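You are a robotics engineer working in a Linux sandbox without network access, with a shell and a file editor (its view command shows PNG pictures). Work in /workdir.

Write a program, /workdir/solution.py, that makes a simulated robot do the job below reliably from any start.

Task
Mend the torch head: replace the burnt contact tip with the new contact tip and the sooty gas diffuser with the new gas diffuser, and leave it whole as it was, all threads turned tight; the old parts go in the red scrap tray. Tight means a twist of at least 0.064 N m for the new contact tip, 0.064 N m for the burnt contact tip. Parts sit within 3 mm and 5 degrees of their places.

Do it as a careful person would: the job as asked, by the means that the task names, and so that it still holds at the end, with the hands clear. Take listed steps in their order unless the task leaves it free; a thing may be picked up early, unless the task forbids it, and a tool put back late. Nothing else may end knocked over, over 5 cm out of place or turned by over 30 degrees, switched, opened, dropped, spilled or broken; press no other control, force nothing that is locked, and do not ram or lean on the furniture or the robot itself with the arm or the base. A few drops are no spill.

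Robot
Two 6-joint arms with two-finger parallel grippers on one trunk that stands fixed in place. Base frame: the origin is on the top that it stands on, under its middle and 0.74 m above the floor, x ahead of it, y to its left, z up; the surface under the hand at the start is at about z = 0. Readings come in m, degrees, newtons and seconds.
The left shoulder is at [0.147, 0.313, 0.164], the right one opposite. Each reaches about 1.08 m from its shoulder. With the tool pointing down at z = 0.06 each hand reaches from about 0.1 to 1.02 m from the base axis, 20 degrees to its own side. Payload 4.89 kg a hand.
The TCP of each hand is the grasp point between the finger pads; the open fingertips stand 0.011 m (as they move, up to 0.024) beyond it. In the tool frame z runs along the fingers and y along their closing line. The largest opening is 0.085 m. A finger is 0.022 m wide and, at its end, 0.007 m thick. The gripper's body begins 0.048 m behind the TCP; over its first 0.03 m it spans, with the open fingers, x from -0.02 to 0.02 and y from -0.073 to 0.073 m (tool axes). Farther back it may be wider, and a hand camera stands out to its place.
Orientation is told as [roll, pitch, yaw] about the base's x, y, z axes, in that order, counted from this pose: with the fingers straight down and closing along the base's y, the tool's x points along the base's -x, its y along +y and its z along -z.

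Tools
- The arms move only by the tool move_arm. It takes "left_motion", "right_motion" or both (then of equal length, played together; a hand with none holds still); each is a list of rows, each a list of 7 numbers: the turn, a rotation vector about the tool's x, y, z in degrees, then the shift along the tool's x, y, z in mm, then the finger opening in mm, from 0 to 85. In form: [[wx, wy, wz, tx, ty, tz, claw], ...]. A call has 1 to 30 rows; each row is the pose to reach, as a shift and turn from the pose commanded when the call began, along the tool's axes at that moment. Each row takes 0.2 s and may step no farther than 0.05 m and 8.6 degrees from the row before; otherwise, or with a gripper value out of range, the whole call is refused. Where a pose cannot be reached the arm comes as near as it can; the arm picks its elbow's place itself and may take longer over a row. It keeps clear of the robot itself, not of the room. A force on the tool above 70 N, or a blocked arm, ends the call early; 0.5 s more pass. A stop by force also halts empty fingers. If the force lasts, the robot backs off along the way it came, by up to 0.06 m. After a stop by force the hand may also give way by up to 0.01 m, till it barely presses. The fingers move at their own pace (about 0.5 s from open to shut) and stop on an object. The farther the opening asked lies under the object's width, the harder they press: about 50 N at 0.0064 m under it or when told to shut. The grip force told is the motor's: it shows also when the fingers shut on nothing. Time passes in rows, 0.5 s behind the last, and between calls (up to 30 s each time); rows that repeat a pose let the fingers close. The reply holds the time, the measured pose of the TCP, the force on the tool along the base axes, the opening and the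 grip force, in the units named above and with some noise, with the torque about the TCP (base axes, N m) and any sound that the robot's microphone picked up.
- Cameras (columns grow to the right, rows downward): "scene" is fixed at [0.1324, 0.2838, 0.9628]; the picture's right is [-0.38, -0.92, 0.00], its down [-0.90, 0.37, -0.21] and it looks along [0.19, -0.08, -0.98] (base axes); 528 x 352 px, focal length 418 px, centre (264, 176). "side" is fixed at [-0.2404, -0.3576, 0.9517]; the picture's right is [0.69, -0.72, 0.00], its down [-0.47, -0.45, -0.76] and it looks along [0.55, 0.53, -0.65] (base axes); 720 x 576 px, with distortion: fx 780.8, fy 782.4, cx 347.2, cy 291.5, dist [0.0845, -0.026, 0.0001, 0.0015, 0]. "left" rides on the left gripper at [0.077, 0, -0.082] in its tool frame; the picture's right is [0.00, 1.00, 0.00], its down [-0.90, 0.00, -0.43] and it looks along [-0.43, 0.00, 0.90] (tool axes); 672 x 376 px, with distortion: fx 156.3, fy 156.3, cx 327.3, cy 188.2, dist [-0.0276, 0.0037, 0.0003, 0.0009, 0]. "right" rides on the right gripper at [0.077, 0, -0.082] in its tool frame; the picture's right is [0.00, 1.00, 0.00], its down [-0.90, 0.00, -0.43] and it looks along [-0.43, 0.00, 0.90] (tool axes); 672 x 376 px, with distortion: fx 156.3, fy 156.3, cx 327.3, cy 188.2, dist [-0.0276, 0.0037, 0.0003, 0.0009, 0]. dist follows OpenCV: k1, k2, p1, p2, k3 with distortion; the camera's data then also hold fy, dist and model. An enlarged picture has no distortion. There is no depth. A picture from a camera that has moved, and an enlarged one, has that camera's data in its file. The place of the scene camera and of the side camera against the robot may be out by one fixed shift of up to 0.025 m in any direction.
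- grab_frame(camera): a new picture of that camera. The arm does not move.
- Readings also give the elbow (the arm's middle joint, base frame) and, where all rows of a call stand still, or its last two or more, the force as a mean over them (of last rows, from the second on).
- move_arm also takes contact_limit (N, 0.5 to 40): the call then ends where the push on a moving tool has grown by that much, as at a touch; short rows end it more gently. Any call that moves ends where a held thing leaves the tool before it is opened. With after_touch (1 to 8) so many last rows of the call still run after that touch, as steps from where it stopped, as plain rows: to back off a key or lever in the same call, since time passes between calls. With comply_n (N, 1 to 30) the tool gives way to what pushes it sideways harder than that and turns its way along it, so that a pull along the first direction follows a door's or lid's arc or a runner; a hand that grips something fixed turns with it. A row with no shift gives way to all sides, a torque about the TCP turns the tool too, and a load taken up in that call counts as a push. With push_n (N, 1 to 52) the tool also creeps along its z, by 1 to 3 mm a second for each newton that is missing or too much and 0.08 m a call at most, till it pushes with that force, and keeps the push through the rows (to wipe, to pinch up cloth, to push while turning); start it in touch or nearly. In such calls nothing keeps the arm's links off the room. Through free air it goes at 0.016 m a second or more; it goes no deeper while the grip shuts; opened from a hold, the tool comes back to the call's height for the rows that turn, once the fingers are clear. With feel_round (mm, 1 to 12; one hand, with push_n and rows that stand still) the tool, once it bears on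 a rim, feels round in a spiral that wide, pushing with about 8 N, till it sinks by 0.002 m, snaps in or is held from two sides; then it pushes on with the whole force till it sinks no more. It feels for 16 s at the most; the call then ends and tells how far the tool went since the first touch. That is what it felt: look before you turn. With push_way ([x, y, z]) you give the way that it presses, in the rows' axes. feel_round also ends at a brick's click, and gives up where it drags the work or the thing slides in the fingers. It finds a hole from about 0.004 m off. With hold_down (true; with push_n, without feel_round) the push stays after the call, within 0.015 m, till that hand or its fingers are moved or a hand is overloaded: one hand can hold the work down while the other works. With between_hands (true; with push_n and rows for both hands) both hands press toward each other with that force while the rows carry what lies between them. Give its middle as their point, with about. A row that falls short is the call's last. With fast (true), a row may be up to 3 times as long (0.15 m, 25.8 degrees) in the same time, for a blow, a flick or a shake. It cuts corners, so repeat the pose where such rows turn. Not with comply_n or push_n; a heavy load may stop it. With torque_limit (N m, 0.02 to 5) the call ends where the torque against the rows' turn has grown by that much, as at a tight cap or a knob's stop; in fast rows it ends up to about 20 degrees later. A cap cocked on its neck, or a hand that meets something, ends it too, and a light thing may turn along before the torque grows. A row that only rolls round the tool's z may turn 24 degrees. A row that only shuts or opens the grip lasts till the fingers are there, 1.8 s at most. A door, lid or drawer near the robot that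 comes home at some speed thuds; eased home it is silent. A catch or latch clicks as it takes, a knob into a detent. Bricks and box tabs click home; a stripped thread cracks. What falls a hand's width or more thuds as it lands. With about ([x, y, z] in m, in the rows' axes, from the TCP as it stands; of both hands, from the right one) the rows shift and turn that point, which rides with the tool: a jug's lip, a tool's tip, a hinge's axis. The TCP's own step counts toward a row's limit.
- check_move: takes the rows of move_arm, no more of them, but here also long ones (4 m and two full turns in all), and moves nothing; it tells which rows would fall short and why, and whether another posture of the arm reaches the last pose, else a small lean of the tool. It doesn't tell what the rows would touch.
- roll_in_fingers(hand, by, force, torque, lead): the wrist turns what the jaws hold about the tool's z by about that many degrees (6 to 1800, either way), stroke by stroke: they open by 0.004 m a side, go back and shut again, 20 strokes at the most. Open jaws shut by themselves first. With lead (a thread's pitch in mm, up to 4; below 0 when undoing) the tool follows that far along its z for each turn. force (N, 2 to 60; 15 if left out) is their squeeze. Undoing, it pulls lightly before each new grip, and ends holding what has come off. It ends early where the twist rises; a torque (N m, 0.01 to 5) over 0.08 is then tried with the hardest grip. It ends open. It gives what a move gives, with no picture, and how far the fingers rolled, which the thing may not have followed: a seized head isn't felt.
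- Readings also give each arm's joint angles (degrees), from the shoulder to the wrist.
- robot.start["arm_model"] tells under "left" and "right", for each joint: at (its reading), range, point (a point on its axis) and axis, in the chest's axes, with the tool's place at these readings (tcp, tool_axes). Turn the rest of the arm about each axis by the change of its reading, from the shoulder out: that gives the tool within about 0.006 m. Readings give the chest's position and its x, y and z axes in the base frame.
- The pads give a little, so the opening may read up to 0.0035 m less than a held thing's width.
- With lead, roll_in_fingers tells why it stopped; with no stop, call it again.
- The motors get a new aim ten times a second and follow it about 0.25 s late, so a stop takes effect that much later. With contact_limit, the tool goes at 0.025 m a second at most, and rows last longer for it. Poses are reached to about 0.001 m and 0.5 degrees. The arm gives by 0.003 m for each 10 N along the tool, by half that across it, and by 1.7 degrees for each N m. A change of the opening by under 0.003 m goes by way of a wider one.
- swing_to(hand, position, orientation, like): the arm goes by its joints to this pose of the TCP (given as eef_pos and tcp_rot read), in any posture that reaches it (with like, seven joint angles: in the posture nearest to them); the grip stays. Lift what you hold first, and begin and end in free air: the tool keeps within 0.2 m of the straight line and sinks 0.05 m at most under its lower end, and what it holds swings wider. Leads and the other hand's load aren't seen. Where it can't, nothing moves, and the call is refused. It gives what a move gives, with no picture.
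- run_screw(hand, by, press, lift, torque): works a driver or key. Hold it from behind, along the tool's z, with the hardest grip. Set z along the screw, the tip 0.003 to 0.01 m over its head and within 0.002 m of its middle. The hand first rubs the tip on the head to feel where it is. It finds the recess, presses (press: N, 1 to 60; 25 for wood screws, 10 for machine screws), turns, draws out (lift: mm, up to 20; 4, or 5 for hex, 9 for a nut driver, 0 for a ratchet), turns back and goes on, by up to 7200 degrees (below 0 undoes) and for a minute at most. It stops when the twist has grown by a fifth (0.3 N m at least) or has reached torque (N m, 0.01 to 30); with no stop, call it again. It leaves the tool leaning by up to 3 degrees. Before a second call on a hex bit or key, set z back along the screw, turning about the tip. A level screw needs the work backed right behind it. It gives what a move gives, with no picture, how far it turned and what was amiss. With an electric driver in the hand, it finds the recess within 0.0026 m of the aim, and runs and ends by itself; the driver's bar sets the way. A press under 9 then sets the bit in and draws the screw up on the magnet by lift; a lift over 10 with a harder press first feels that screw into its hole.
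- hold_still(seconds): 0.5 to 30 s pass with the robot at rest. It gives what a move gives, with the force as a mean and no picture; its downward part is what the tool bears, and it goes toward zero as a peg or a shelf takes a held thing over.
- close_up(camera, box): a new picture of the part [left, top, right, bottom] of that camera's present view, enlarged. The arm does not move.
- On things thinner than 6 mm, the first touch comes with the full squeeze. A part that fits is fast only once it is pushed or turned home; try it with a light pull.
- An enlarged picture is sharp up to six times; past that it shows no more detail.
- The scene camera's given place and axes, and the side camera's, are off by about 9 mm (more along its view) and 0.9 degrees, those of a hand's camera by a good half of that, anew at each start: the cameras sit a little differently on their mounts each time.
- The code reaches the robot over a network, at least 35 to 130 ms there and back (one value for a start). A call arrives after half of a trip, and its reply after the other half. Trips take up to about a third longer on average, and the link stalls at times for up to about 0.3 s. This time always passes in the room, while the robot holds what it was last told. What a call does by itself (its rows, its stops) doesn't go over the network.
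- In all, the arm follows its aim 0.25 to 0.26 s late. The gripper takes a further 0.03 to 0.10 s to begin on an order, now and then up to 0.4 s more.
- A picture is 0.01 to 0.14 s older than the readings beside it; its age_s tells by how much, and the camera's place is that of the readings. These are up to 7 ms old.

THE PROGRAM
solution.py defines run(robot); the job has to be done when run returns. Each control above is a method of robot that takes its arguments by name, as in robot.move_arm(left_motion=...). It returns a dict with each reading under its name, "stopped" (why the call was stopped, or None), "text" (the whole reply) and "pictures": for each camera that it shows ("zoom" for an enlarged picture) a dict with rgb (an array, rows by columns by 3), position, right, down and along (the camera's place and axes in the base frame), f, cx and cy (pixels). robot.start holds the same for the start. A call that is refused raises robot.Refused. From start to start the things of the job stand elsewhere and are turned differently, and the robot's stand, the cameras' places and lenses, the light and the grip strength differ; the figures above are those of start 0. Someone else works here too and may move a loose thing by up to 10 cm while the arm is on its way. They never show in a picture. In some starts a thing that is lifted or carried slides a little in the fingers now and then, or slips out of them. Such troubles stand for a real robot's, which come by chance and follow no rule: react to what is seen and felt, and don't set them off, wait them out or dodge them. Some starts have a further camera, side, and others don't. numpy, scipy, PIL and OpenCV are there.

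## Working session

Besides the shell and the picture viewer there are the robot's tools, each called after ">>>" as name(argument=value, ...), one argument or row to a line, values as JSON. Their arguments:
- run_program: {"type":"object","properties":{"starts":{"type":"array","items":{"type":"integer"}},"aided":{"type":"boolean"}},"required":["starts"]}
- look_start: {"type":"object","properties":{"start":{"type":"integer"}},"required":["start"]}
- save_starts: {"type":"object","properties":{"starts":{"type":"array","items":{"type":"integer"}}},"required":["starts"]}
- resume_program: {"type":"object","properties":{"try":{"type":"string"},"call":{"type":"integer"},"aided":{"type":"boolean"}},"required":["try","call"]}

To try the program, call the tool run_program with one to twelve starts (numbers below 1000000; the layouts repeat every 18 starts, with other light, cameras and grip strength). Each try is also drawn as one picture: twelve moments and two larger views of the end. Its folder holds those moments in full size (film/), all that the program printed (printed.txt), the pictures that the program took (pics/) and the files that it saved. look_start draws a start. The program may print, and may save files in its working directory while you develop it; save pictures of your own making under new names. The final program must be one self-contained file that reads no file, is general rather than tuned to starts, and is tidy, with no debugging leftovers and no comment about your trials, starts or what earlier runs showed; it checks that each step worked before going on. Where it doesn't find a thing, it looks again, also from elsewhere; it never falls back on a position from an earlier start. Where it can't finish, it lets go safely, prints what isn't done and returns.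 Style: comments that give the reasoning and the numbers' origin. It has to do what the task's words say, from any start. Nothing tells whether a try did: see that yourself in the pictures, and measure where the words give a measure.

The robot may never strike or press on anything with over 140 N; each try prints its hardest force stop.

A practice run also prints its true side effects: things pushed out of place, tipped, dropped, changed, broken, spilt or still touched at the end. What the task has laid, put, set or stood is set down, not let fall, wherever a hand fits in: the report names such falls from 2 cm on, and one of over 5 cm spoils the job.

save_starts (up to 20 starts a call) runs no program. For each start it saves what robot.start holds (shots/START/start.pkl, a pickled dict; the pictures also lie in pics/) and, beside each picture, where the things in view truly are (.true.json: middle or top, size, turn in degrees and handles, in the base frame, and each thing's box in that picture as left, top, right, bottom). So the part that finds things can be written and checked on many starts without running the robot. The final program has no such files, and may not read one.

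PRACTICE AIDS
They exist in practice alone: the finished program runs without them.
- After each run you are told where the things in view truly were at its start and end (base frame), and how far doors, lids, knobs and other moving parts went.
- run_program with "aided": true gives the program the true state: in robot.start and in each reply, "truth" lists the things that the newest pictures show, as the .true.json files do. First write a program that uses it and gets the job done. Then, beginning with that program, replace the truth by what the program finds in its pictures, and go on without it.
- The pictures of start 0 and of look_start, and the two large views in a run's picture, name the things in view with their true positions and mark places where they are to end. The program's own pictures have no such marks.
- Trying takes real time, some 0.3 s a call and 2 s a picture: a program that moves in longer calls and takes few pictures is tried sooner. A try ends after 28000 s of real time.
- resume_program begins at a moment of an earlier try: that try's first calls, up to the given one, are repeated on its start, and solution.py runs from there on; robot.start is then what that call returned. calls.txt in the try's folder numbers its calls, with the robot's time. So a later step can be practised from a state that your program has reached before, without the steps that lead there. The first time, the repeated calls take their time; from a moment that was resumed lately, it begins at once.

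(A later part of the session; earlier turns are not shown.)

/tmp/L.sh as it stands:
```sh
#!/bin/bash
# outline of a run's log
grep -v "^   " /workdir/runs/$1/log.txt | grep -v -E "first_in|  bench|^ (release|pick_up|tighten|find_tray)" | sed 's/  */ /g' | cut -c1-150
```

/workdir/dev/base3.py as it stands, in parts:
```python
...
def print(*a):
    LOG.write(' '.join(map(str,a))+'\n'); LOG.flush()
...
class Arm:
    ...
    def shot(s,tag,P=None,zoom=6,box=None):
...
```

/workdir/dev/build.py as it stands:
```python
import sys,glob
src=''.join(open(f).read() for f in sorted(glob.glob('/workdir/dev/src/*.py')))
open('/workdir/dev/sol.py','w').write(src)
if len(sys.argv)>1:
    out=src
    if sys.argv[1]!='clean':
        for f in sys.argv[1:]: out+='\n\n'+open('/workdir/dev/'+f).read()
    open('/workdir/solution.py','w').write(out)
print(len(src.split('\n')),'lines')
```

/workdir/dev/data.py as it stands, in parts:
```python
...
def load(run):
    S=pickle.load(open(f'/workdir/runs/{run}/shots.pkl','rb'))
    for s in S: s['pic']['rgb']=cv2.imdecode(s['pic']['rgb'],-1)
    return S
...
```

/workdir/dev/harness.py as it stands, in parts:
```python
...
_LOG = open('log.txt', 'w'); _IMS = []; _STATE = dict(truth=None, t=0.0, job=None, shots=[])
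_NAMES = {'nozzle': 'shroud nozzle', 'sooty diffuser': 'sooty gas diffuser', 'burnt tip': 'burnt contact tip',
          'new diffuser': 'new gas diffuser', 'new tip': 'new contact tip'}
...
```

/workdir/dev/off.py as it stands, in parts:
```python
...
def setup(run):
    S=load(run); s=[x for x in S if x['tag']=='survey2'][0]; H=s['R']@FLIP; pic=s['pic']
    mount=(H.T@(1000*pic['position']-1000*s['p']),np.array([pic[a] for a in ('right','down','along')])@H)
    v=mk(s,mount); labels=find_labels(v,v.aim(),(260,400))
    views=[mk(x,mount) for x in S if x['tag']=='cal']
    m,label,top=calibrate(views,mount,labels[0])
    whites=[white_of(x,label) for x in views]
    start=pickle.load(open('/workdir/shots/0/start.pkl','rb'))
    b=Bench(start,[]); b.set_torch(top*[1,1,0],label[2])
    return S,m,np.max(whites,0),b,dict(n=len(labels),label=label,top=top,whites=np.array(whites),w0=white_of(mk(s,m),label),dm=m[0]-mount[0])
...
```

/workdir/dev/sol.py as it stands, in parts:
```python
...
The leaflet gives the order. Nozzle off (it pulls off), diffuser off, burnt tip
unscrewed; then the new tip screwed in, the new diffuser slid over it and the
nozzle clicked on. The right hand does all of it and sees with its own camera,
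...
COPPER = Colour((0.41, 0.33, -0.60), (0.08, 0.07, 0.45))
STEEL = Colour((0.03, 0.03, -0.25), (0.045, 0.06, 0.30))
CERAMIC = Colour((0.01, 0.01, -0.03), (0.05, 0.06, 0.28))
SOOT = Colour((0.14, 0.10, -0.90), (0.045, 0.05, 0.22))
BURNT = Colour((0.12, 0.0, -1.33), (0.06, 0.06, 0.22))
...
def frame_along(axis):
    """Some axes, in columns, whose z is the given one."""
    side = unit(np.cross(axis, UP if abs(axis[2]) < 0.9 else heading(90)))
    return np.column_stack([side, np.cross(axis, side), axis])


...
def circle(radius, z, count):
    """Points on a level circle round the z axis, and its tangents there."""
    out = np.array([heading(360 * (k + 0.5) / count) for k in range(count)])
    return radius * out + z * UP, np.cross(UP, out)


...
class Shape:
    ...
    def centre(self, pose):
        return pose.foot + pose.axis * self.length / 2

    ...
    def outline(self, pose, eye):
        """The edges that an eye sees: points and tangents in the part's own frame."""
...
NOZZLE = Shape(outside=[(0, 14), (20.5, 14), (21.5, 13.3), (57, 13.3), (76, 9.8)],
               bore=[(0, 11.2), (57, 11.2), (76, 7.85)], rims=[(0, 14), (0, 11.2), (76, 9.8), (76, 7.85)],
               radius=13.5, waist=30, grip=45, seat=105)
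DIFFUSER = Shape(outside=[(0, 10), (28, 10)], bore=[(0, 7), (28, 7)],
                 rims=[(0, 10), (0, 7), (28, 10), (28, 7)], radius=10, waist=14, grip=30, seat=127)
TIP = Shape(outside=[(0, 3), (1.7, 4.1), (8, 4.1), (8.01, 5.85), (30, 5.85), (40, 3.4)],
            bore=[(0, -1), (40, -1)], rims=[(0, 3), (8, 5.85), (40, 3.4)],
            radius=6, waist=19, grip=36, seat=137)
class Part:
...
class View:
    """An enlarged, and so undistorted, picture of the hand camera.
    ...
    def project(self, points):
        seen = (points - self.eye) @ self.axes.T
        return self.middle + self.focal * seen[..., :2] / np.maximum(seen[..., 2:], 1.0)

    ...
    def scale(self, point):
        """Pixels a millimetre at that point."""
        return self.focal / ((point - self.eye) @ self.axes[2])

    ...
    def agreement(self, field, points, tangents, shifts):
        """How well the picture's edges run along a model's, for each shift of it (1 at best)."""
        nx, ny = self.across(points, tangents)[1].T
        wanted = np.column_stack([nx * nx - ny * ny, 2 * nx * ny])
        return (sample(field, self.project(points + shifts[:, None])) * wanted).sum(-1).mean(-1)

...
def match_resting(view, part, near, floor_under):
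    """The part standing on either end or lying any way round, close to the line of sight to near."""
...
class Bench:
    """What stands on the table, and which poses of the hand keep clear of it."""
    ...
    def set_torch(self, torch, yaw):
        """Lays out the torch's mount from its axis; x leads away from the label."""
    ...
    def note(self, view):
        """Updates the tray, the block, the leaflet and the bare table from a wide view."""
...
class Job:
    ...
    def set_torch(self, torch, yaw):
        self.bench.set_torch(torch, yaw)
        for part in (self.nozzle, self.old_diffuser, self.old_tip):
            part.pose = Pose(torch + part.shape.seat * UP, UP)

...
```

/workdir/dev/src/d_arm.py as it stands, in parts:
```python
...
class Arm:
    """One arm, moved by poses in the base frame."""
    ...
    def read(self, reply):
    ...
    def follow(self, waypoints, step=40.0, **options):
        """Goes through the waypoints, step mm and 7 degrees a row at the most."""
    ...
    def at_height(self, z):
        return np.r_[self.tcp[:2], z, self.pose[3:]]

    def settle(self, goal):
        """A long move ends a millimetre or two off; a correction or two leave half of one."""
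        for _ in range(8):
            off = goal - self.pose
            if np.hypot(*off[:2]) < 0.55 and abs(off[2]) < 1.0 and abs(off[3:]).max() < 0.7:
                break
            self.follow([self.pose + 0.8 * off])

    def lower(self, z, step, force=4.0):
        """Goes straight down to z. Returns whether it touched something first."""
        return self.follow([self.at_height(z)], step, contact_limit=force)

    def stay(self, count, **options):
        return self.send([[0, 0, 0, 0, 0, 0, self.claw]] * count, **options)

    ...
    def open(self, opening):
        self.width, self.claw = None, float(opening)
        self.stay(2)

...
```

View /tmp/v/a.png

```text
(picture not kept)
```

```bash
cd /workdir; /tmp/L.sh 018_start10 | awk '/unscrew the burnt/{p=1} p' | sed -n 14,110p | cut -c1-135
```

```text
 held [ 0.5 0. -35.2] [-0. -0. 1.]
 grip burnt tip t=214
 held [ -0.4 -0. -34.3] [-0. 0. 1.]
== attempt put the burnt tip in the tray burnt tip t=225
 chose [375.6 368.1 181. -45. 0. ] (2.6s)
 SETBACK the part has slipped out of the fingers
 recover t=229
 chose [375.6 368.1 181. -45. 0. ] (1.8s)
 find burnt tip t=239
 match_on_torch #9 shot18 burnt tip met 0.35 like 0.02 c [334. 195.5 162.3] axis [ 0. -0. 1.] err [-20. -41.5 148.3] tilt 90 (0.2s)
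 survey t=243
 match_resting #10 shot20 burnt tip met 0.63 like 0.52 c [354. 237.7 14. ] axis [ 0.7 0.71 -0. ] err [ 0. 0.7 -0. ] tilt 90 (2.7s)
 chose [354. 237.7 164. 0. 0. ] (2.6s)
 match_resting #11 shot21 burnt tip met 0.51 like 0.78 c [354.5 237.2 13.9] axis [ 0.71 0.71 -0. ] err [ 0.5 0.2 -0.1] tilt 90 (2.7s)
 find burnt tip t=256
 chose [354.5 237.2 163.9 0. 0. ] (2.2s)
 match_resting #12 shot22 burnt tip met 0.52 like 0.70 c [354.4 237.3 13.9] axis [ 0.7 0.71 -0. ] err [ 0.4 0.3 -0.1] tilt 90 (4.0s)
 chose [341.3 250.3 35.2 -44.8 -32. ] (4.1s)
 grip burnt tip t=279
 SETBACK the fingers shut to 28.1 mm on a part of 40 mm
 recover t=281
 chose [375.8 368.1 181. -45. 0. ] (1.4s)
 find burnt tip t=292
 chose [354.4 237.3 179.9 -0. 0. ] (1.1s)
 match_resting #13 shot24 burnt tip met 0.53 like 0.61 c [354.1 237.5 13.9] axis [ 0.71 0.71 -0. ] err [ 0.1 0.5 -0.1] tilt 90 (2.6s)
 find burnt tip t=296
 chose [354.1 237.5 179.9 0. 0. ] (2.0s)
 match_resting #14 shot25 burnt tip met 0.53 like 0.70 c [353.9 237.4 13.9] axis [ 0.71 0.7 -0. ] err [-0.1 0.4 -0.1] tilt 90 (4.2s)
 chose [340.9 250.5 35.1 134.7 32. ] (3.6s)
 grip burnt tip t=322
 SETBACK the fingers shut to 27.9 mm on a part of 40 mm
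 recover t=323
 chose [375.4 368.1 181. -45. 0. ] (2.9s)
 find burnt tip t=341
 chose [353.9 237.4 179.9 0. 0. ] (1.2s)
 match_resting #15 shot27 burnt tip met 0.53 like 0.71 c [354.6 237.4 13.9] axis [ 0.71 0.71 -0. ] err [ 0.6 0.4 -0.1] tilt 90 (3.0s)
 find burnt tip t=345
 chose [354.6 237.4 179.9 -0. 0. ] (2.5s)
 match_resting #16 shot28 burnt tip met 0.53 like 0.67 c [354.3 237.2 13.8] axis [ 0.71 0.7 -0. ] err [ 0.3 0.2 -0.2] tilt 90 (2.4s)
 chose [341.2 250.3 35.1 -45.2 -32. ] (3.2s)
 grip burnt tip t=368
 SETBACK the fingers shut to 28.1 mm on a part of 40 mm
 recover t=370
 chose [375.5 368.2 181. -45. 0. ] (1.4s)
 find burnt tip t=382
 chose [354.3 237.2 179.8 0. 0. ] (1.1s)
 match_resting #17 shot30 burnt tip met 0.52 like 0.69 c [354.4 236.1 13.9] axis [ 0.7 0.71 -0. ] err [-0.6 0.1 -0.1] tilt 90 (2.3s)
 find burnt tip t=386
 chose [354.4 236.1 179.9 0. 0. ] (2.1s)
 match_resting #18 shot31 burnt tip met 0.50 like 0.63 c [354.8 236.1 13.9] axis [ 0.7 0.72 -0. ] err [-0.2 0.1 -0.1] tilt 90 (2.3s)
 survey t=391
 match_resting #19 shot33 burnt tip met 0.43 like 0.69 c [342.9 225.2 28. ] axis [ 0. 0. -1.] err [-12.1 -10.8 14. ] tilt 90 (2.2s)
 match_resting #20 shot34 burnt tip met 0.34 like 0.71 c [338.2 399.7 24. ] axis [ 0. -0. -1.] err [-16.8 163.7 10. ] tilt 90 (1.9s)
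 match_resting #21 shot35 burnt tip met 0.30 like 0.66 c [333.6 197.4 28. ] axis [ 0. 0. -1.] err [-21.4 -38.6 14. ] tilt 90 (2.5s)
 match_resting #22 shot36 burnt tip met 0.26 like 0.55 c [ 74.1 349. 6. ] axis [0.99 0.16 0. ] err [-280.9 113. -8. ] tilt 90 (2.6s)
 match_resting #23 shot38 burnt tip met 0.35 like 0.64 c [329.3 211.4 28. ] axis [ 0. 0. -1.] err [-25.7 -24.6 14. ] tilt 90 (1.9s)
 match_resting #24 shot39 burnt tip met 0.37 like 0.23 c [ 468.5 -330.2 6. ] axis [-1. 0.04 -0. ] err [ 113.5 -566.2 -8. ] tilt 90 (2.9
 match_resting #25 shot40 burnt tip met 0.38 like 0.28 c [ 429.8 -331.8 6. ] axis [ 1. -0.03 0. ] err [ 74.8 -567.8 -8. ] tilt 90 (2.4s
 match_resting #26 shot41 burnt tip met 0.38 like 0.20 c [ 320.4 -324.4 6. ] axis [-0.98 0.18 0. ] err [ -34.6 -560.4 -8. ] tilt 90 (2.
 match_resting #27 shot43 burnt tip met 0.45 like 0.69 c [354.5 236.1 14. ] axis [ 0.7 0.72 -0. ] err [-0.5 0.1 -0. ] tilt 90 (2.2s)
 match_resting #28 shot44 burnt tip met 0.43 like 0.33 c [341.1 186.8 14. ] axis [ 1. 0.09 -0. ] err [-13.9 -49.2 0. ] tilt 90 (2.3s)
 match_resting #29 shot45 burnt tip met 0.50 like 0.13 c [336.1 410. 10. ] axis [ 0.02 -1. 0. ] err [-18.9 174. -4. ] tilt 90 (2.9s)
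 match_resting #30 shot46 burnt tip met 0.24 like 0.44 c [416. 216.5 28. ] axis [ 0. -0. 1.] err [ 61. -19.5 14. ] tilt 90 (2.0s)
 match_resting #31 shot48 burnt tip met 0.21 like 0.54 c [125.2 387.8 6. ] axis [-0.43 -0.9 -0. ] err [-229.8 151.8 -8. ] tilt 90 (2.5s
 match_resting #32 shot49 burnt tip met 0.47 like 0.59 c [354.4 235.5 14. ] axis [ 0.7 0.72 -0. ] err [-0.6 -0.5 -0. ] tilt 90 (3.2s)
 match_resting #33 shot50 burnt tip met 0.43 like 0.51 c [356.2 198. 28. ] axis [ 0. 0. -1.] err [ 1.2 -38. 14. ] tilt 90 (2.3s)
 match_resting #34 shot51 burnt tip met 0.38 like 0.40 c [331.4 407.7 10. ] axis [ 0.2 -0.98 -0. ] err [-23.6 171.7 -4. ] tilt 90 (2.5s
 match_resting #35 shot53 burnt tip met 0.46 like 0.04 c [ 501. -334.8 6. ] axis [-1. 0.04 0. ] err [ 146. -570.8 -8. ] tilt 90 (2.7s)
 match_resting #36 shot54 burnt tip met 0.46 like 0.18 c [ 272.1 -324.2 6. ] axis [ 0.98 0.2 -0. ] err [ -82.9 -560.2 -8. ] tilt 90 (2.
 match_resting #37 shot55 burnt tip met 0.39 like 0.24 c [ 169.8 -329.3 6. ] axis [1. 0. 0.] err [-185.2 -565.3 -8. ] tilt 90 (3.1s)
 match_resting #38 shot56 burnt tip met 0.36 like 0.10 c [405.6 133.9 6. ] axis [-0.95 -0.32 0. ] err [ 50.6 -102.1 -8. ] tilt 90 (2.9s
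 match_resting #39 shot58 burnt tip met 0.52 like 0.75 c [355.3 235.9 14. ] axis [0.7 0.71 0. ] err [ 0.3 -0.1 -0. ] tilt 90 (3.6s)
 chose [355.3 235.9 180. 135. 0. ] (4.8s)
 match_resting #40 shot59 burnt tip met 0.61 like 0.57 c [354.7 235.6 13.9] axis [ 0.7 0.72 -0. ] err [-0.3 -0.4 -0.1] tilt 90 (4.0s)
 chose [341.5 248.5 35.2 135.9 32. ] (5.5s)
 grip burnt tip t=538
 SETBACK the fingers shut to 28.0 mm on a part of 40 mm
 recover t=540
 chose [375.6 368.6 181. -45. 0. ] (2.3s)
 find burnt tip t=557
 chose [354.7 235.6 179.9 0. 0. ] (1.6s)
 match_resting #41 shot61 burnt tip met 0.52 like 0.69 c [354.8 235.9 13.9] axis [ 0.7 0.72 -0. ] err [-0.2 -0.1 -0.1] tilt 90 (3.1s)
 find burnt tip t=561
 chose [354.8 235.9 179.9 0. 0. ] (3.7s)
 match_resting #42 shot62 burnt tip met 0.50 like 0.57 c [354.9 236.2 13.9] axis [ 0.7 0.72 -0. ] err [-0.1 0.2 -0.1] tilt 90 (2.9s)
 survey t=567
 match_resting #43 shot64 burnt tip met 0.48 like 0.81 c [358.4 240.1 28. ] axis [ 0. -0. 1.] err [ 3.4 4.1 14. ] tilt 90 (2.6s)
 match_resting #44 shot65 burnt tip met 0.33 like 0.45 c [337.1 387.1 24. ] axis [-0. -0. 1.] err [-17.9 151.1 10. ] tilt 90 (2.3s)
 match_resting #45 shot66 burnt tip met 0.39 like 0.40 c [344.1 216.2 14. ] axis [0.2 0.98 0. ] err [-10.9 -19.8 0. ] tilt 90 (2.7s)
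 match_resting #46 shot67 burnt tip met 0.58 like 0.04 c [ 501.7 -336.5 6. ] axis [-1. 0.04 0. ] err [ 146.7 -572.5 -8. ] tilt 90 (3.2s
 match_resting #47 shot69 burnt tip met 0.34 like 0.62 c [329.1 212.5 28. ] axis [ 0. 0. -1.] err [-25.9 -23.5 14. ] tilt 90 (2.6s)
 match_resting #48 shot70 burnt tip met 0.19 like 0.73 c [335.3 206.9 28. ] axis [ 0. 0. -1.] err [-19.7 -29.1 14. ] tilt 90 (2.3s)
 match_resting #49 shot71 burnt tip met 0.38 like 0.17 c [ 468. -328.5 6. ] axis [-1. -0.06 -0. ] err [ 113. -564.5 -8. ] tilt 90 (2.9s
 match_resting #50 shot72 burnt tip met 0.54 like 0.15 c [ 277.7 -320.4 6. ] axis [ 0.99 0.16 -0. ] err [ -77.3 -556.4 -8. ] tilt 90 (3
 match_resting #51 shot74 burnt tip met 0.45 like 0.62 c [354.3 236.4 14. ] axis [ 0.7 0.72 -0. ] err [-0.7 0.4 -0. ] tilt 90 (3.1s)
 match_resting #52 shot75 burnt tip met 0.21 like 0.67 c [329.7 195.8 28. ] axis [-0. 0. -1.] err [-25.3 -40.2 14. ] tilt 90 (2.8s)
 match_resting #53 shot76 burnt tip met 0.44 like 0.33 c [333.9 411.2 24. ] axis [ 0.01 -0. 1. ] err [-21.1 175.2 10. ] tilt 90 (2.5s)
```

```bash
cd /workdir; rm -f /tmp/v/a.png; python3 - <<'E'
import cv2
im=cv2.imread('runs/018_start10/matches.png'); print(im.shape)
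cv2.imwrite('/tmp/v/a.png',im[240:240*5])
E
```

```text
(10080, 1920, 3)
```

View /tmp/v/a.png

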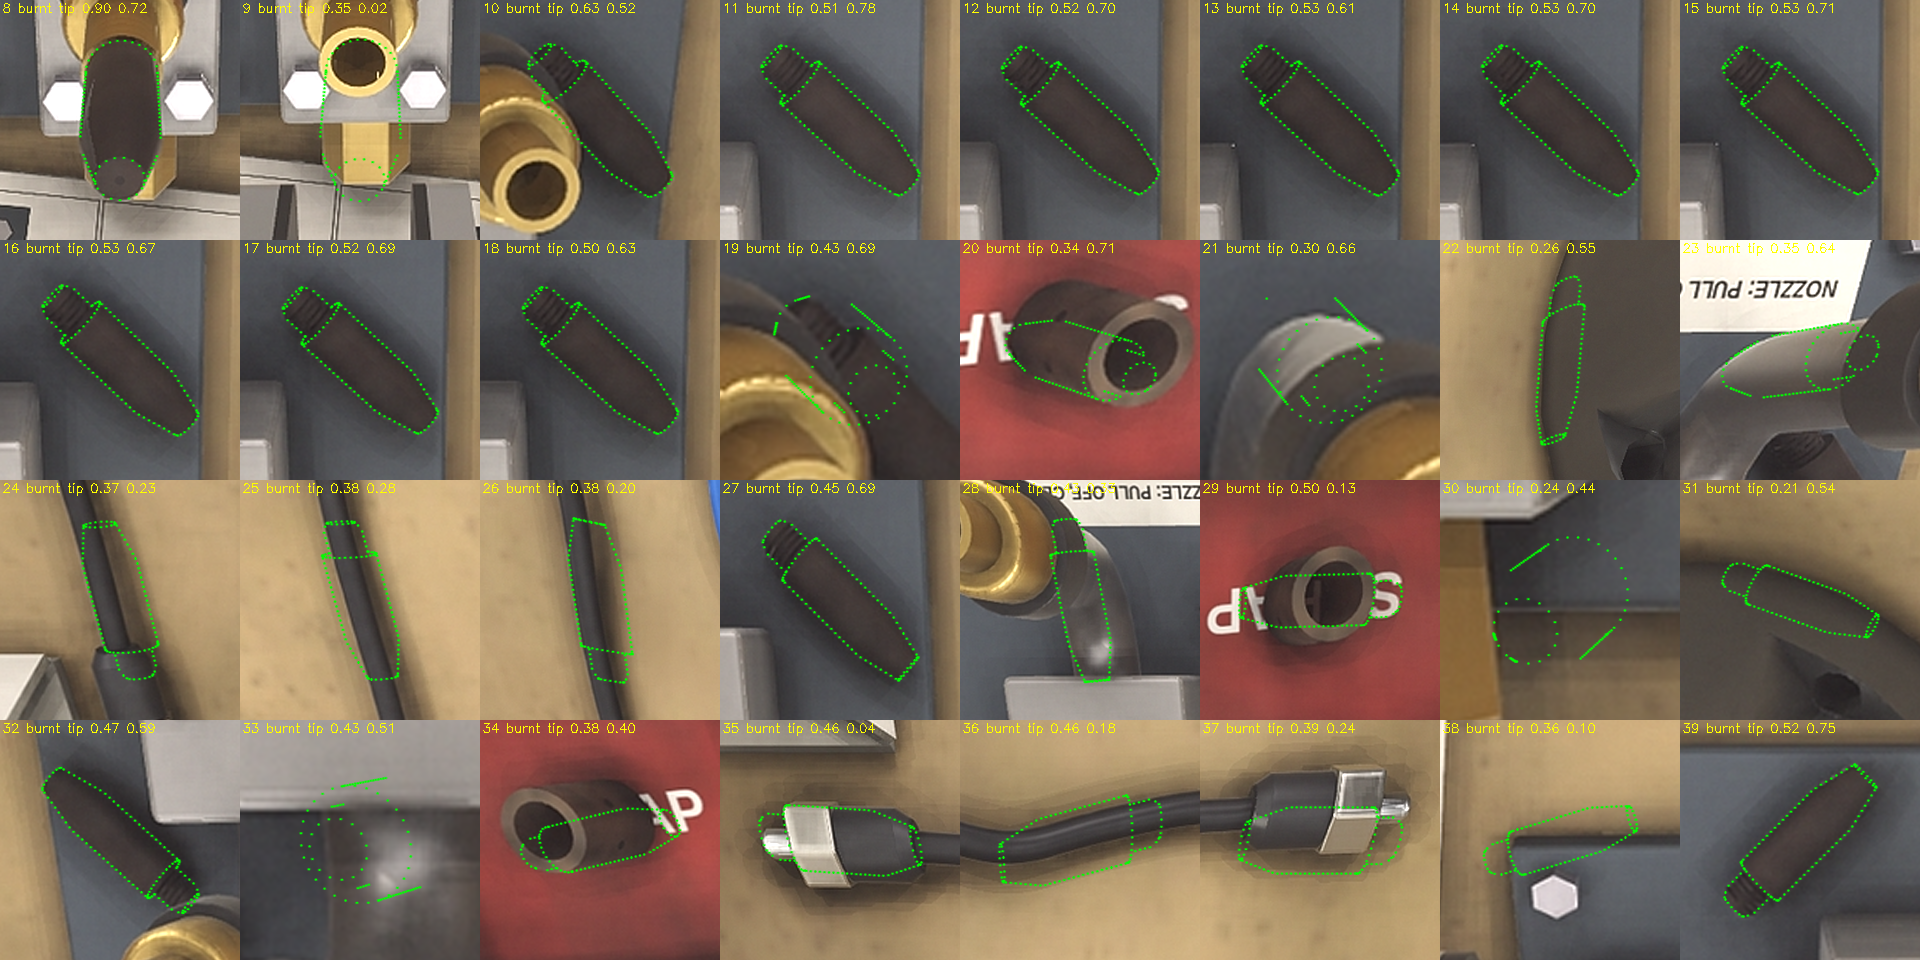

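```bash
cd /workdir; cat > dev/x_tips.py <<'E'
def run(robot):
    arm = Arm(robot, 'right')
    for tilt, openings in ((0, (85, 66, 54, 41, 34, 26, 12, 0)), (-32, (26, 0)), (32, (26,)), (55, (26,))):
        arm.follow([np.r_[arm.tcp[:2], max(arm.tcp[2], 90), arm.pose[3:]], np.array([230, -130, 90, 0, tilt], float)])
        for o in openings:
            arm.open(o); arm.stay(3)
            g = np.array([230, -130, 32, 0, tilt], float)
            arm.follow([g], 10); arm.settle(g)
            arm.lower(0, 0.7, force=4)
            r = robot.hold_still(seconds=1); arm.read(r)
            print(tilt, o, 'z %.2f' % arm.tcp[2], 'open %.1f' % arm.opening, 'F', r['right_contact_force'], 'rot', r['right_tcp_rot'])
            arm.follow([arm.at_height(36)], 8)
    arm.follow([arm.at_height(200)])
E
python3 dev/build.py x_tips.py
```

```text
1464 lines
```

>>> run_program(
  starts=[0],
  aided=true,
)

```text
start 0: the program ran to its end; ended at 142 s after 92 calls; force stops 0; side effects: none; picture: runs/019_start0/film.png
truly, at the start (base frame, m): new gas diffuser middle [0.444, 0.336, 0.014], turned 4.0 degrees; new contact tip middle [0.338, 0.11, 0.02], turned 30.0 degrees; shroud nozzle middle [0.385, 0.195, 0.143], turned -90.0 degrees; red scrap tray top [0.333, 0.404, 0.004], turned -107.0 degrees; red scrap tray middle [0.333, 0.404, 0.011], turned -107.0 degrees; wooden tip block middle [0.261, 0.062, 0.007], turned -53.0 degrees; torch leaflet middle [0.61, 0.214, 0.133], turned -90.0 degrees
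truly, at the end (base frame, m): new gas diffuser middle [0.444, 0.336, 0.014], turned 4.0 degrees; new contact tip middle [0.338, 0.11, 0.02], turned 30.0 degrees; shroud nozzle middle [0.385, 0.195, 0.143], turned -90.0 degrees; red scrap tray top [0.333, 0.404, 0.004], turned -107.0 degrees; blue hose plug middle [0.219, -0.275, 0.008], turned -90.0 degrees; wooden tip block middle [0.261, 0.062, 0.007], turned -53.0 degrees; black hose plug middle [0.219, -0.334, 0.007], turned -90.0 degrees; blue air hose middle [0.385, -0.275, 0.005]; black air hose middle [0.385, -0.331, 0.005]; red scrap tray middle [0.333, 0.404, 0.011], turned -107.0 degrees; blue hose plug middle [0.551, -0.275, 0.008], turned -90.0 degrees; black hose plug middle [0.551, -0.334, 0.007], turned -91.0 degrees
0 85 z 10.90 open 85.3 F [1.3, -0.2, 0.4] rot [0.0, 0.0, 0.0]
0 66 z 17.50 open 66.0 F [-0.1, 0.7, 0.6] rot [0.0, 0.0, 0.0]
0 54 z 20.10 open 54.2 F [-0.2, 0.5, 0.9] rot [0.0, 0.0, 0.0]
0 41 z 22.40 open 41.2 F [-1.0, 0.4, -1.0] rot [0.1, 0.0, 0.0]
0 34 z 23.20 open 34.2 F [-0.4, -0.3, -0.2] rot [0.1, 0.0, 0.0]
0 26 z 24.00 open 25.8 F [-0.6, -0.7, 0.6] rot [-0.4, 0.2, 0.0]
0 12 z 24.10 open 11.9 F [-0.8, 0.0, -0.2] rot [0.1, 0.0, 0.0]
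0 0 z 24.00 open 0.3 F [0.2, -0.2, 0.2] rot [0.2, -0.1, 0.0]
-32 26 z 26.00 open 25.9 F [0.3, -1.0, 0.5] rot [0.1, -32.1, -0.2]
-32 0 z 26.10 open 0.0 F [1.0, 0.8, 1.2] rot [0.3, -31.7, -0.3]
32 26 z 26.20 open 26.0 F [-0.4, -0.2, 0.4] rot [-0.1, 31.9, -0.1]
55 26 z 22.80 open 26.0 F [0.7, -0.7, -0.3] rot [0.4, 55.0, 0.0]
```

```bash
cd /workdir
cat > dev/rec.py <<'E'
"""access to the pictures that the harness saved"""
import pickle,re,cv2,numpy as np,sol
from sol import *
np.set_printoptions(precision=2,suppress=True,linewidth=170)
NAMES={'nozzle': 'shroud nozzle', 'sooty diffuser': 'sooty gas diffuser', 'burnt tip': 'burnt contact tip','new diffuser': 'new gas diffuser', 'new tip': 'new contact tip'}
def mkparts():
    return {p.name:p for p in (Part('nozzle',NOZZLE,STEEL),Part('sooty diffuser',DIFFUSER,SOOT,True),Part('burnt tip',TIP,BURNT,True),Part('new diffuser',DIFFUSER,CERAMIC),Part('new tip',TIP,COPPER))}
START=pickle.load(open('/workdir/shots/0/start.pkl','rb'))
_C={}
def rec(run):
    if run not in _C: _C[run]=pickle.load(open(f'/workdir/runs/{run}/shots.pkl','rb'))
    return _C[run]
def view(run,k):
    s=rec(run)['shots'][k]
    return sol.View(dict(rgb=cv2.imdecode(s['rgb'],1),f=s['f'],cx=s['middle'][0],cy=s['middle'][1]),s['tcp'],s['hand'],s['mount'],s['white'])
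def truth(run,k,name):
    for t in rec(run)['shots'][k]['truth'] or []:
        if t['name']==NAMES.get(name,name) and 'centre' in t: return t
def bench(run,k=None):
    R=rec(run); P=mkparts(); b=sol.Bench(START,list(P.values())); b.set_torch(R['torch'],R['yaw'])
    b.note(view(run,5)); return b,P
def matches(run,kind='match_resting'):
    out=[]
    for l in open(f'/workdir/runs/{run}/log.txt'):
        m=re.match(r'\s+'+kind+r' #(\d+) shot(\d+) (.*) met ([\d.]+) like ([\d.]+) c \[(.*?)\]',l)
        if m: out.append(dict(run=run,k=int(m[2]),name=m[3],met=float(m[4]),like=float(m[5]),c=np.array(m[6].split(),float)))
    return out
def draw(v,part,pose,txt='',n=200):
    P,T=part.shape.outline(pose,v.eye); P=pose.foot+P@frame_along(pose.axis).T
    uv=v.project(P); c=(uv.max(0)+uv.min(0))/2; h=int(max(np.ptp(uv,axis=0))/2*1.4+10); sc=n/(2*h)
    M=np.array([[sc,0,-(c[0]-h)*sc],[0,sc,-(c[1]-h)*sc]],float)
    im=np.clip(cv2.warpAffine(v.rgb,M,(n,n),flags=cv2.INTER_CUBIC)*1.35,0,255).astype(np.uint8)
    for p in uv@M[:,:2].T+M[:,2]: cv2.circle(im,(int(p[0]*16),int(p[1]*16)),9,(0,255,0),-1,cv2.LINE_AA,4)
    cv2.putText(im,txt,(2,12),0,0.4,(255,255,0),1)
    return im
def sheet(ims,cols,f='/tmp/v/a.png'):
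    ims=list(ims)
    while len(ims)%cols: ims.append(np.zeros_like(ims[0]))
    cv2.imwrite(f,np.vstack([np.hstack(ims[i:i+cols]) for i in range(0,len(ims),cols)])[:,:,::-1])
E
cat > /tmp/q1.py <<'E'
import sys; sys.path.insert(0,'/workdir/dev')
from rec import *
tot=0
for run in ('018_start10','018_start13','018_start7','018_start16'):
    M=matches(run); pos=neg=0; keys={}
    for m in M:
        t=truth(run,m['k'],m['name']); s=rec(run)['shots'][m['k']]
        near=s['args'][0]
        ok=t is not None and np.linalg.norm((1000*np.array(t['centre'])-near)[:2])<25
        key=(m['name'],ok,tuple(np.round(s['tcp']/15)),tuple(np.round(near[:2]/15)),s['args'][1])
        keys.setdefault(key,m)
    print(run,len(M),len(keys),{(n,o):sum(1 for k in keys if k[:2]==(n,o)) for n,o in set(k[:2] for k in keys)})
    pickle.dump([dict(m,ok=k[1]) for k,m in keys.items()],open(f'/tmp/set_{run}.pkl','wb'))
E
python3 /tmp/q1.py; /tmp/L.sh 018_start13 | grep -E "burnt tip met" | awk '{print $3,$7,$9,$10,$11,$12,$13,$14,$15,$16,$17,$18,$19,$20,$21,$22,$23,$24}' | sed -n 4,30p
```

```text
018_start10 315 107 {('burnt tip', np.False_): 83, ('sooty diffuser', np.True_): 1, ('new tip', np.True_): 2, ('new diffuser', np.True_): 2, ('nozzle', np.True_): 1, ('new diffuser', np.False_): 1, ('burnt tip', np.True_): 17}
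018_start13 272 73 {('burnt tip', np.False_): 53, ('sooty diffuser', np.True_): 2, ('new tip', np.True_): 7, ('new diffuser', np.True_): 1, ('new tip', np.False_): 1, ('burnt tip', np.True_): 9}
018_start7 9 7 {('sooty diffuser', np.True_): 1, ('new tip', np.True_): 2, ('new diffuser', np.True_): 2, ('nozzle', np.True_): 1, ('burnt tip', np.True_): 1}
018_start16 10 10 {('sooty diffuser', np.True_): 2, ('new tip', np.True_): 2, ('new diffuser', np.True_): 3, ('nozzle', np.True_): 1, ('burnt tip', np.True_): 2}
shot34 0.46 0.74 c [292.9 352.4 9.9] axis [-0.82 0.57 0. ] err [-0.1 -0.6 -0.1] tilt 90
shot36 0.32 0.58 c [296.9 348.5 10. ] axis [ 0.72 -0.7 0. ] err [ 3.9 -4.5
shot37 0.22 0.52 c [ 83.9 351.4 6. ] axis [ 0.95 0.31 -0. ] err [-209.1 -1.6
shot38 0.16 0.53 c [105.7 363.1 6. ] axis [-0.78 -0.63 -0. ] err [-187.3 10.1 -4. ]
shot39 0.35 0.64 c [302.8 328. 24. ] axis [ 0.01 0. -1. ] err [ 9.8 -25.
shot41 0.30 0.63 c [329.5 157. 28. ] axis [ 0. -0. -1.] err [ 36.5 -196. 18.
shot42 0.34 0.25 c [ 469.5 -378.9 6. ] axis [-1. 0.05 -0. ] err [ 176.5 -731.9
shot43 0.34 0.15 c [ 408.7 -376.5 6. ] axis [-1. 0.08 -0. ] err [ 115.7 -729.5
shot44 0.44 0.24 c [ 303.7 -370.2 6. ] axis [-0.99 0.17 0. ] err [ 10.7 -723.2
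shot46 0.42 0.50 c [311.7 335.5 24. ] axis [ 0. -0. -1.] err [ 18.7 -17.5 14.
shot47 0.18 0.66 c [332. 137.7 28. ] axis [-0. 0. 1.] err [ 39. -215.3 18. ]
shot48 0.62 0.44 c [301.9 308.4 24. ] axis [-0. 0. 1.] err [ 8.9 -44.6 14. ]
shot49 0.32 0.45 c [302. 325.8 24. ] axis [-0. 0. 1.] err [ 9. -27.2 14. ]
shot51 0.20 0.60 c [ 88.4 352.9 6. ] axis [ 0.93 0.36 -0. ] err [-204.6 -0.1
shot52 0.09 0.57 c [119.6 378.4 6. ] axis [-0.57 -0.83 -0. ] err [-173.4 25.4 -4. ]
shot53 0.35 0.56 c [296.9 304.9 24. ] axis [-0. 0. -1.] err [ 3.9 -48.1 14. ]
shot54 0.34 0.64 c [297.2 348.3 10. ] axis [ 0.71 -0.71 0. ] err [ 4.2 -4.7
shot56 0.27 0.67 c [329.8 156. 28. ] axis [ 0.01 0. -1. ] err [ 36.8 -197.
shot57 0.39 0.23 c [ 469.4 -380. 6. ] axis [-1. 0.02 -0. ] err [ 176.4 -733.
shot58 0.43 0.13 c [ 502.9 -377.4 6. ] axis [-0.95 0.3 0. ] err [ 209.9 -730.4
shot59 0.42 0.19 c [ 301.4 -370.8 6. ] axis [ 0.98 -0.18 -0. ] err [ 8.4
shot61 0.22 0.61 c [331.5 136.4 28. ] axis [ 0. -0. 1.] err [ 38.5 -216.6 18.
shot62 0.31 0.80 c [297.3 348.8 24. ] axis [-0. -0. 1.] err [ 4.3 -4.2 14. ]
shot63 0.61 0.49 c [302. 308.3 24. ] axis [-0. 0. 1.] err [ 9. -44.7 14. ]
shot64 0.23 0.56 c [294.3 328.9 24. ] axis [-0.01 -0. -1. ] err [ 1.3 -24.1 14.
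shot66 0.36 0.00 c [335.9 144. 174.6] axis [ 0. -0. 1.] err [ 42.9 -209. 164.6] tilt
shot68 0.32 0.61 c [297.2 348.5 10. ] axis [ 0.68 -0.73 0. ] err [ 4.2 -4.5
```

```bash
cd /workdir; cat > /tmp/q2.py <<'E'
import sys; sys.path.insert(0,'/workdir/dev')
from rec import *
ims=[]
for run in ('018_start13','018_start10'):
    S=pickle.load(open(f'/tmp/set_{run}.pkl','rb')); b,P=bench(run)
    for m in S:
        if m['ok'] and m['name']=='burnt tip':
            v=view(run,m['k']); t=truth(run,m['k'],m['name']); c=1000*np.array(t['centre'])
            uv=v.project(c); h=int(32*v.scale(c)); sc=200/(2*h)
            M=np.array([[sc,0,-(uv[0]-h)*sc],[0,sc,-(uv[1]-h)*sc]],float)
            im=np.clip(cv2.warpAffine(v.rgb,M,(200,200),flags=cv2.INTER_CUBIC)*1.6,0,255).astype(np.uint8)
            cv2.putText(im,f"{run[-2:]} {m['k']} {m['met']} {v.scale(c):.1f}px",(2,12),0,0.4,(255,255,0),1); ims.append(im)
sheet(ims,9)
E
rm -f /tmp/v/a.png; python3 /tmp/q2.py
```

```text
(no output)
```

View /tmp/v/a.png

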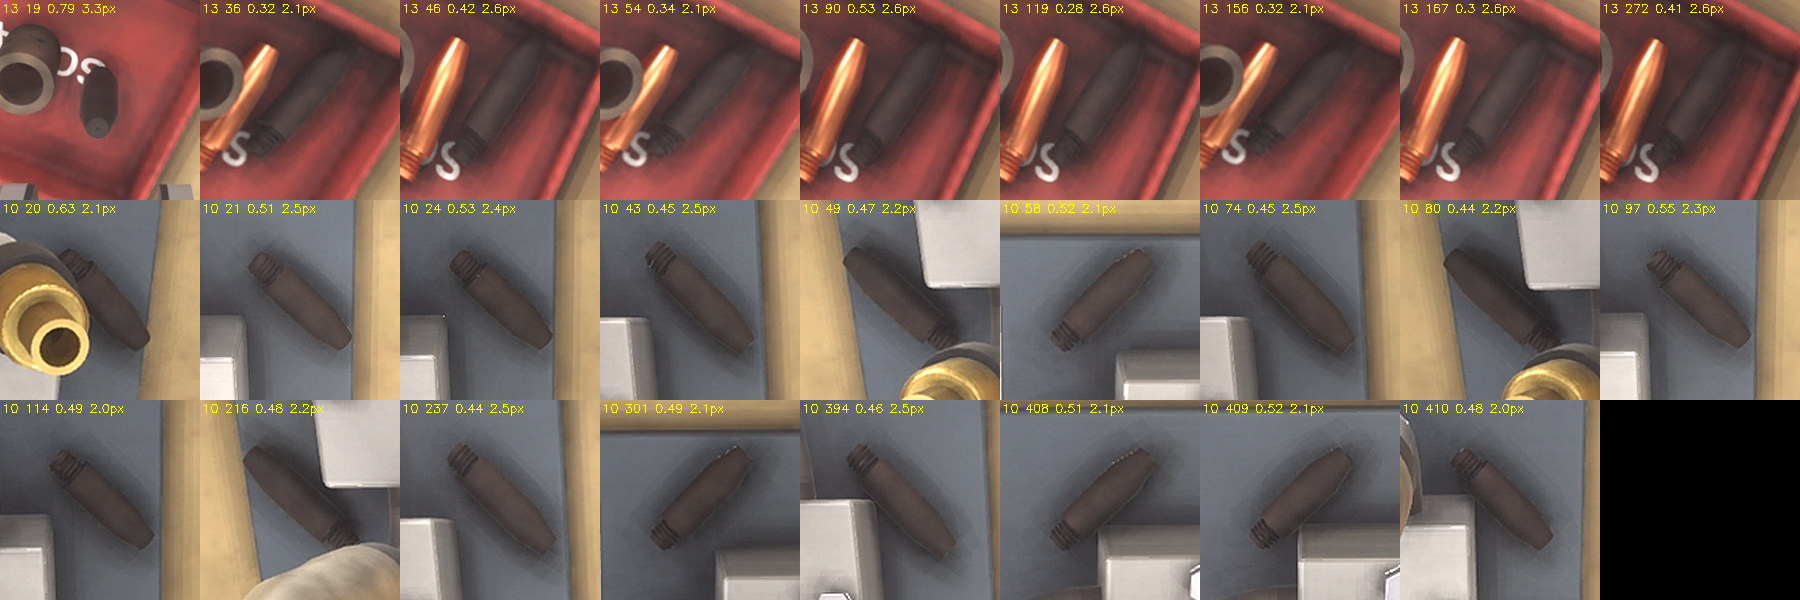

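```bash
cd /workdir; cat > /tmp/q3.py <<'E'
import sys; sys.path.insert(0,'/workdir/dev')
from rec import *
import sol,time
cv2.setNumThreads(1)
K,C,LUM=map(float,sys.argv[1:4])
class V(sol.View):
    def __init__(s,*a):
        super().__init__(*a)
        if K:
            g=s.rgb.mean(2); r,gr,b=s.rgb.transpose(2,0,1); gs=cv2.GaussianBlur(g,(0,0),1.0)
            lum=1.7*g if not LUM else LUM*np.log(g+C)
            s.e=np.dstack([lum,K*(r-gr)/(gs+C),K*(gr-b)/(gs+C)]).astype(np.float32)
        else: s.e=s.rgb
        s.es=cv2.GaussianBlur(s.e,(0,0),0.8)
    def edge_field(s,blur):
        r=s.rgb; s.rgb=s.e; f=super().edge_field(blur); s.rgb=r; return f
    def nearest_edges(s,*a):
        r=s.smooth; s.smooth=s.es; f=super().nearest_edges(*a); s.smooth=r; return f
sol.View=V
out=[]
for run in ('018_start10','018_start13','018_start7','018_start16'):
    S=pickle.load(open(f'/tmp/set_{run}.pkl','rb')); b,P=bench(run)
    neg=sorted([m for m in S if not m['ok']],key=lambda m:-(m['met']+0.5*m['like']))[:14]
    for m in [m for m in S if m['ok']]+neg:
        v=view(run,m['k']); t=truth(run,m['k'],m['name']); part=P[m['name']]
        near=rec(run)['shots'][m['k']]['args'][0]
        r=match_resting(v,part,near,b.floor_under)
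        pts,tan=(x@frame_along(r.pose.axis).T for x in part.shape.outline(r.pose,v.eye))
        ag=v.agreement(v.edge_field(1.0),r.pose.foot+pts,tan,np.zeros((1,3)))[0]
        err=np.linalg.norm(part.shape.centre(r.pose)-1000*np.array(t['centre'])) if t else 999
        out.append(dict(m,r=r,ag=ag,err=err))
pickle.dump(out,open('/tmp/res_%s_%s_%s.pkl'%tuple(sys.argv[1:4]),'wb'))
E
cat > /tmp/q4.py <<'E'
import sys; sys.path.insert(0,'/workdir/dev')
from rec import *
import glob
for f in sorted(glob.glob('/tmp/res_*.pkl')):
    o=pickle.load(open(f,'rb')); print(f)
    def row(L): return ' '.join('%.0f/%.0f/%.0f'%(100*m['r'].met,100*m['ag'],100*m['r'].likeness) for m in L)
    good=sorted([m for m in o if m['err']<2.5],key=lambda m:m['r'].met); bad=sorted([m for m in o if m['err']>=2.5],key=lambda m:-m['r'].met)
    print('  right',len(good),'mean err %.2f'%np.mean([m['err'] for m in good]),row(good[:12])); print('  wrong',len(bad),row(bad[:12])); print('  missed',[(m['run'][-2:],m['k'],round(m['err'])) for m in bad if m['ok']])
E
export OMP_NUM_THREADS=1 OPENBLAS_NUM_THREADS=1; time (python3 /tmp/q3.py 0 20 0 & python3 /tmp/q3.py 200 20 0; wait); python3 /tmp/q4.py
```

```text
/tmp/res_0_20_0.pkl
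  right 52 mean err 0.57 33/28/62 44/33/72 44/32/38 45/32/69 45/33/62 46/33/67 47/32/59 48/31/55 48/33/59 49/37/51 49/35/52 51/41/78
  wrong 35 68/64/12 64/45/0 62/47/0 62/42/48 62/42/44 60/46/0 57/37/50 53/42/29 51/38/26 44/31/24 43/26/51 42/40/50
  missed [('13', 90, 30), ('13', 46, 29), ('13', 272, 30), ('13', 54, 6), ('13', 36, 6), ('13', 156, 6), ('13', 167, 15), ('13', 119, 15)]
/tmp/res_200_20_0.pkl
  right 55 mean err 0.58 50/36/38 51/35/59 52/34/55 56/45/62 57/46/72 57/45/67 58/49/47 58/46/69 58/50/41 59/44/59 59/50/54 60/50/78
  wrong 32 76/43/4 68/63/11 65/39/48 64/45/0 63/42/45 63/47/0 60/46/0 59/36/50 52/38/26 46/46/73 45/44/80 45/44/73
  missed [('13', 46, 15), ('13', 167, 15), ('13', 119, 16), ('13', 90, 17), ('13', 272, 18)]
real	4m58.744s
user	9m30.313s
sys	0m5.983s
```

```bash
cd /workdir; export OMP_NUM_THREADS=1 OPENBLAS_NUM_THREADS=1; (python3 /tmp/q3.py 350 20 0 & python3 /tmp/q3.py 250 20 170; wait); python3 /tmp/q4.py; cat > /tmp/q5.py <<'E'
import sys; sys.path.insert(0,'/workdir/dev')
from rec import *
o=pickle.load(open(sys.argv[1],'rb')); P=mkparts()
bad=sorted([m for m in o if m['err']>=2.5],key=lambda m:-m['r'].met)
sheet([draw(view(m['run'],m['k']),P[m['name']],m['r'].pose,'%s %s %.2f %.2f %.2f'%(m['k'],m['name'][:7],m['r'].met,m['ag'],m['r'].likeness)) for m in bad[:27]],9)
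E
rm -f /tmp/v/a.png; python3 /tmp/q5.py /tmp/res_350_20_0.pkl
```

```text
/tmp/res_0_20_0.pkl
  right 52 mean err 0.57 33/28/62 44/33/72 44/32/38 45/32/69 45/33/62 46/33/67 47/32/59 48/31/55 48/33/59 49/37/51 49/35/52 51/41/78
  wrong 35 68/64/12 64/45/0 62/47/0 62/42/48 62/42/44 60/46/0 57/37/50 53/42/29 51/38/26 44/31/24 43/26/51 42/40/50
  missed [('13', 90, 30), ('13', 46, 29), ('13', 272, 30), ('13', 54, 6), ('13', 36, 6), ('13', 156, 6), ('13', 167, 15), ('13', 119, 15)]
/tmp/res_200_20_0.pkl
  right 55 mean err 0.58 50/36/38 51/35/59 52/34/55 56/45/62 57/46/72 57/45/67 58/49/47 58/46/69 58/50/41 59/44/59 59/50/54 60/50/78
  wrong 32 76/43/4 68/63/11 65/39/48 64/45/0 63/42/45 63/47/0 60/46/0 59/36/50 52/38/26 46/46/73 45/44/80 45/44/73
  missed [('13', 46, 15), ('13', 167, 15), ('13', 119, 16), ('13', 90, 17), ('13', 272, 18)]
/tmp/res_250_20_170.pkl
  right 55 mean err 0.59 61/39/55 62/42/38 62/40/59 66/64/69 67/64/83 67/55/47 67/63/69 68/55/53 69/53/72 69/56/38 69/66/82 70/54/62
  wrong 32 88/67/0 75/68/11 68/40/48 65/41/45 65/45/0 65/42/0 63/42/0 55/53/73 55/52/80 54/52/73 53/47/60 52/53/62
  missed [('13', 46, 15), ('13', 167, 15), ('13', 119, 16), ('13', 272, 16), ('13', 90, 16)]
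/tmp/res_350_20_0.pkl
  right 55 mean err 0.59 55/38/60 57/40/38 57/37/55 68/66/83 69/53/67 69/53/59 69/58/78 69/48/52 69/57/72 69/61/69 70/68/69 70/56/47
  wrong 32 80/45/4 74/52/3 69/40/49 69/63/11 67/42/46 65/37/49 65/45/0 65/42/0 63/41/0 58/52/59 58/54/73 57/54/80
  missed [('13', 272, 18), ('13', 46, 15), ('13', 167, 15), ('13', 90, 17), ('13', 119, 15)]
```

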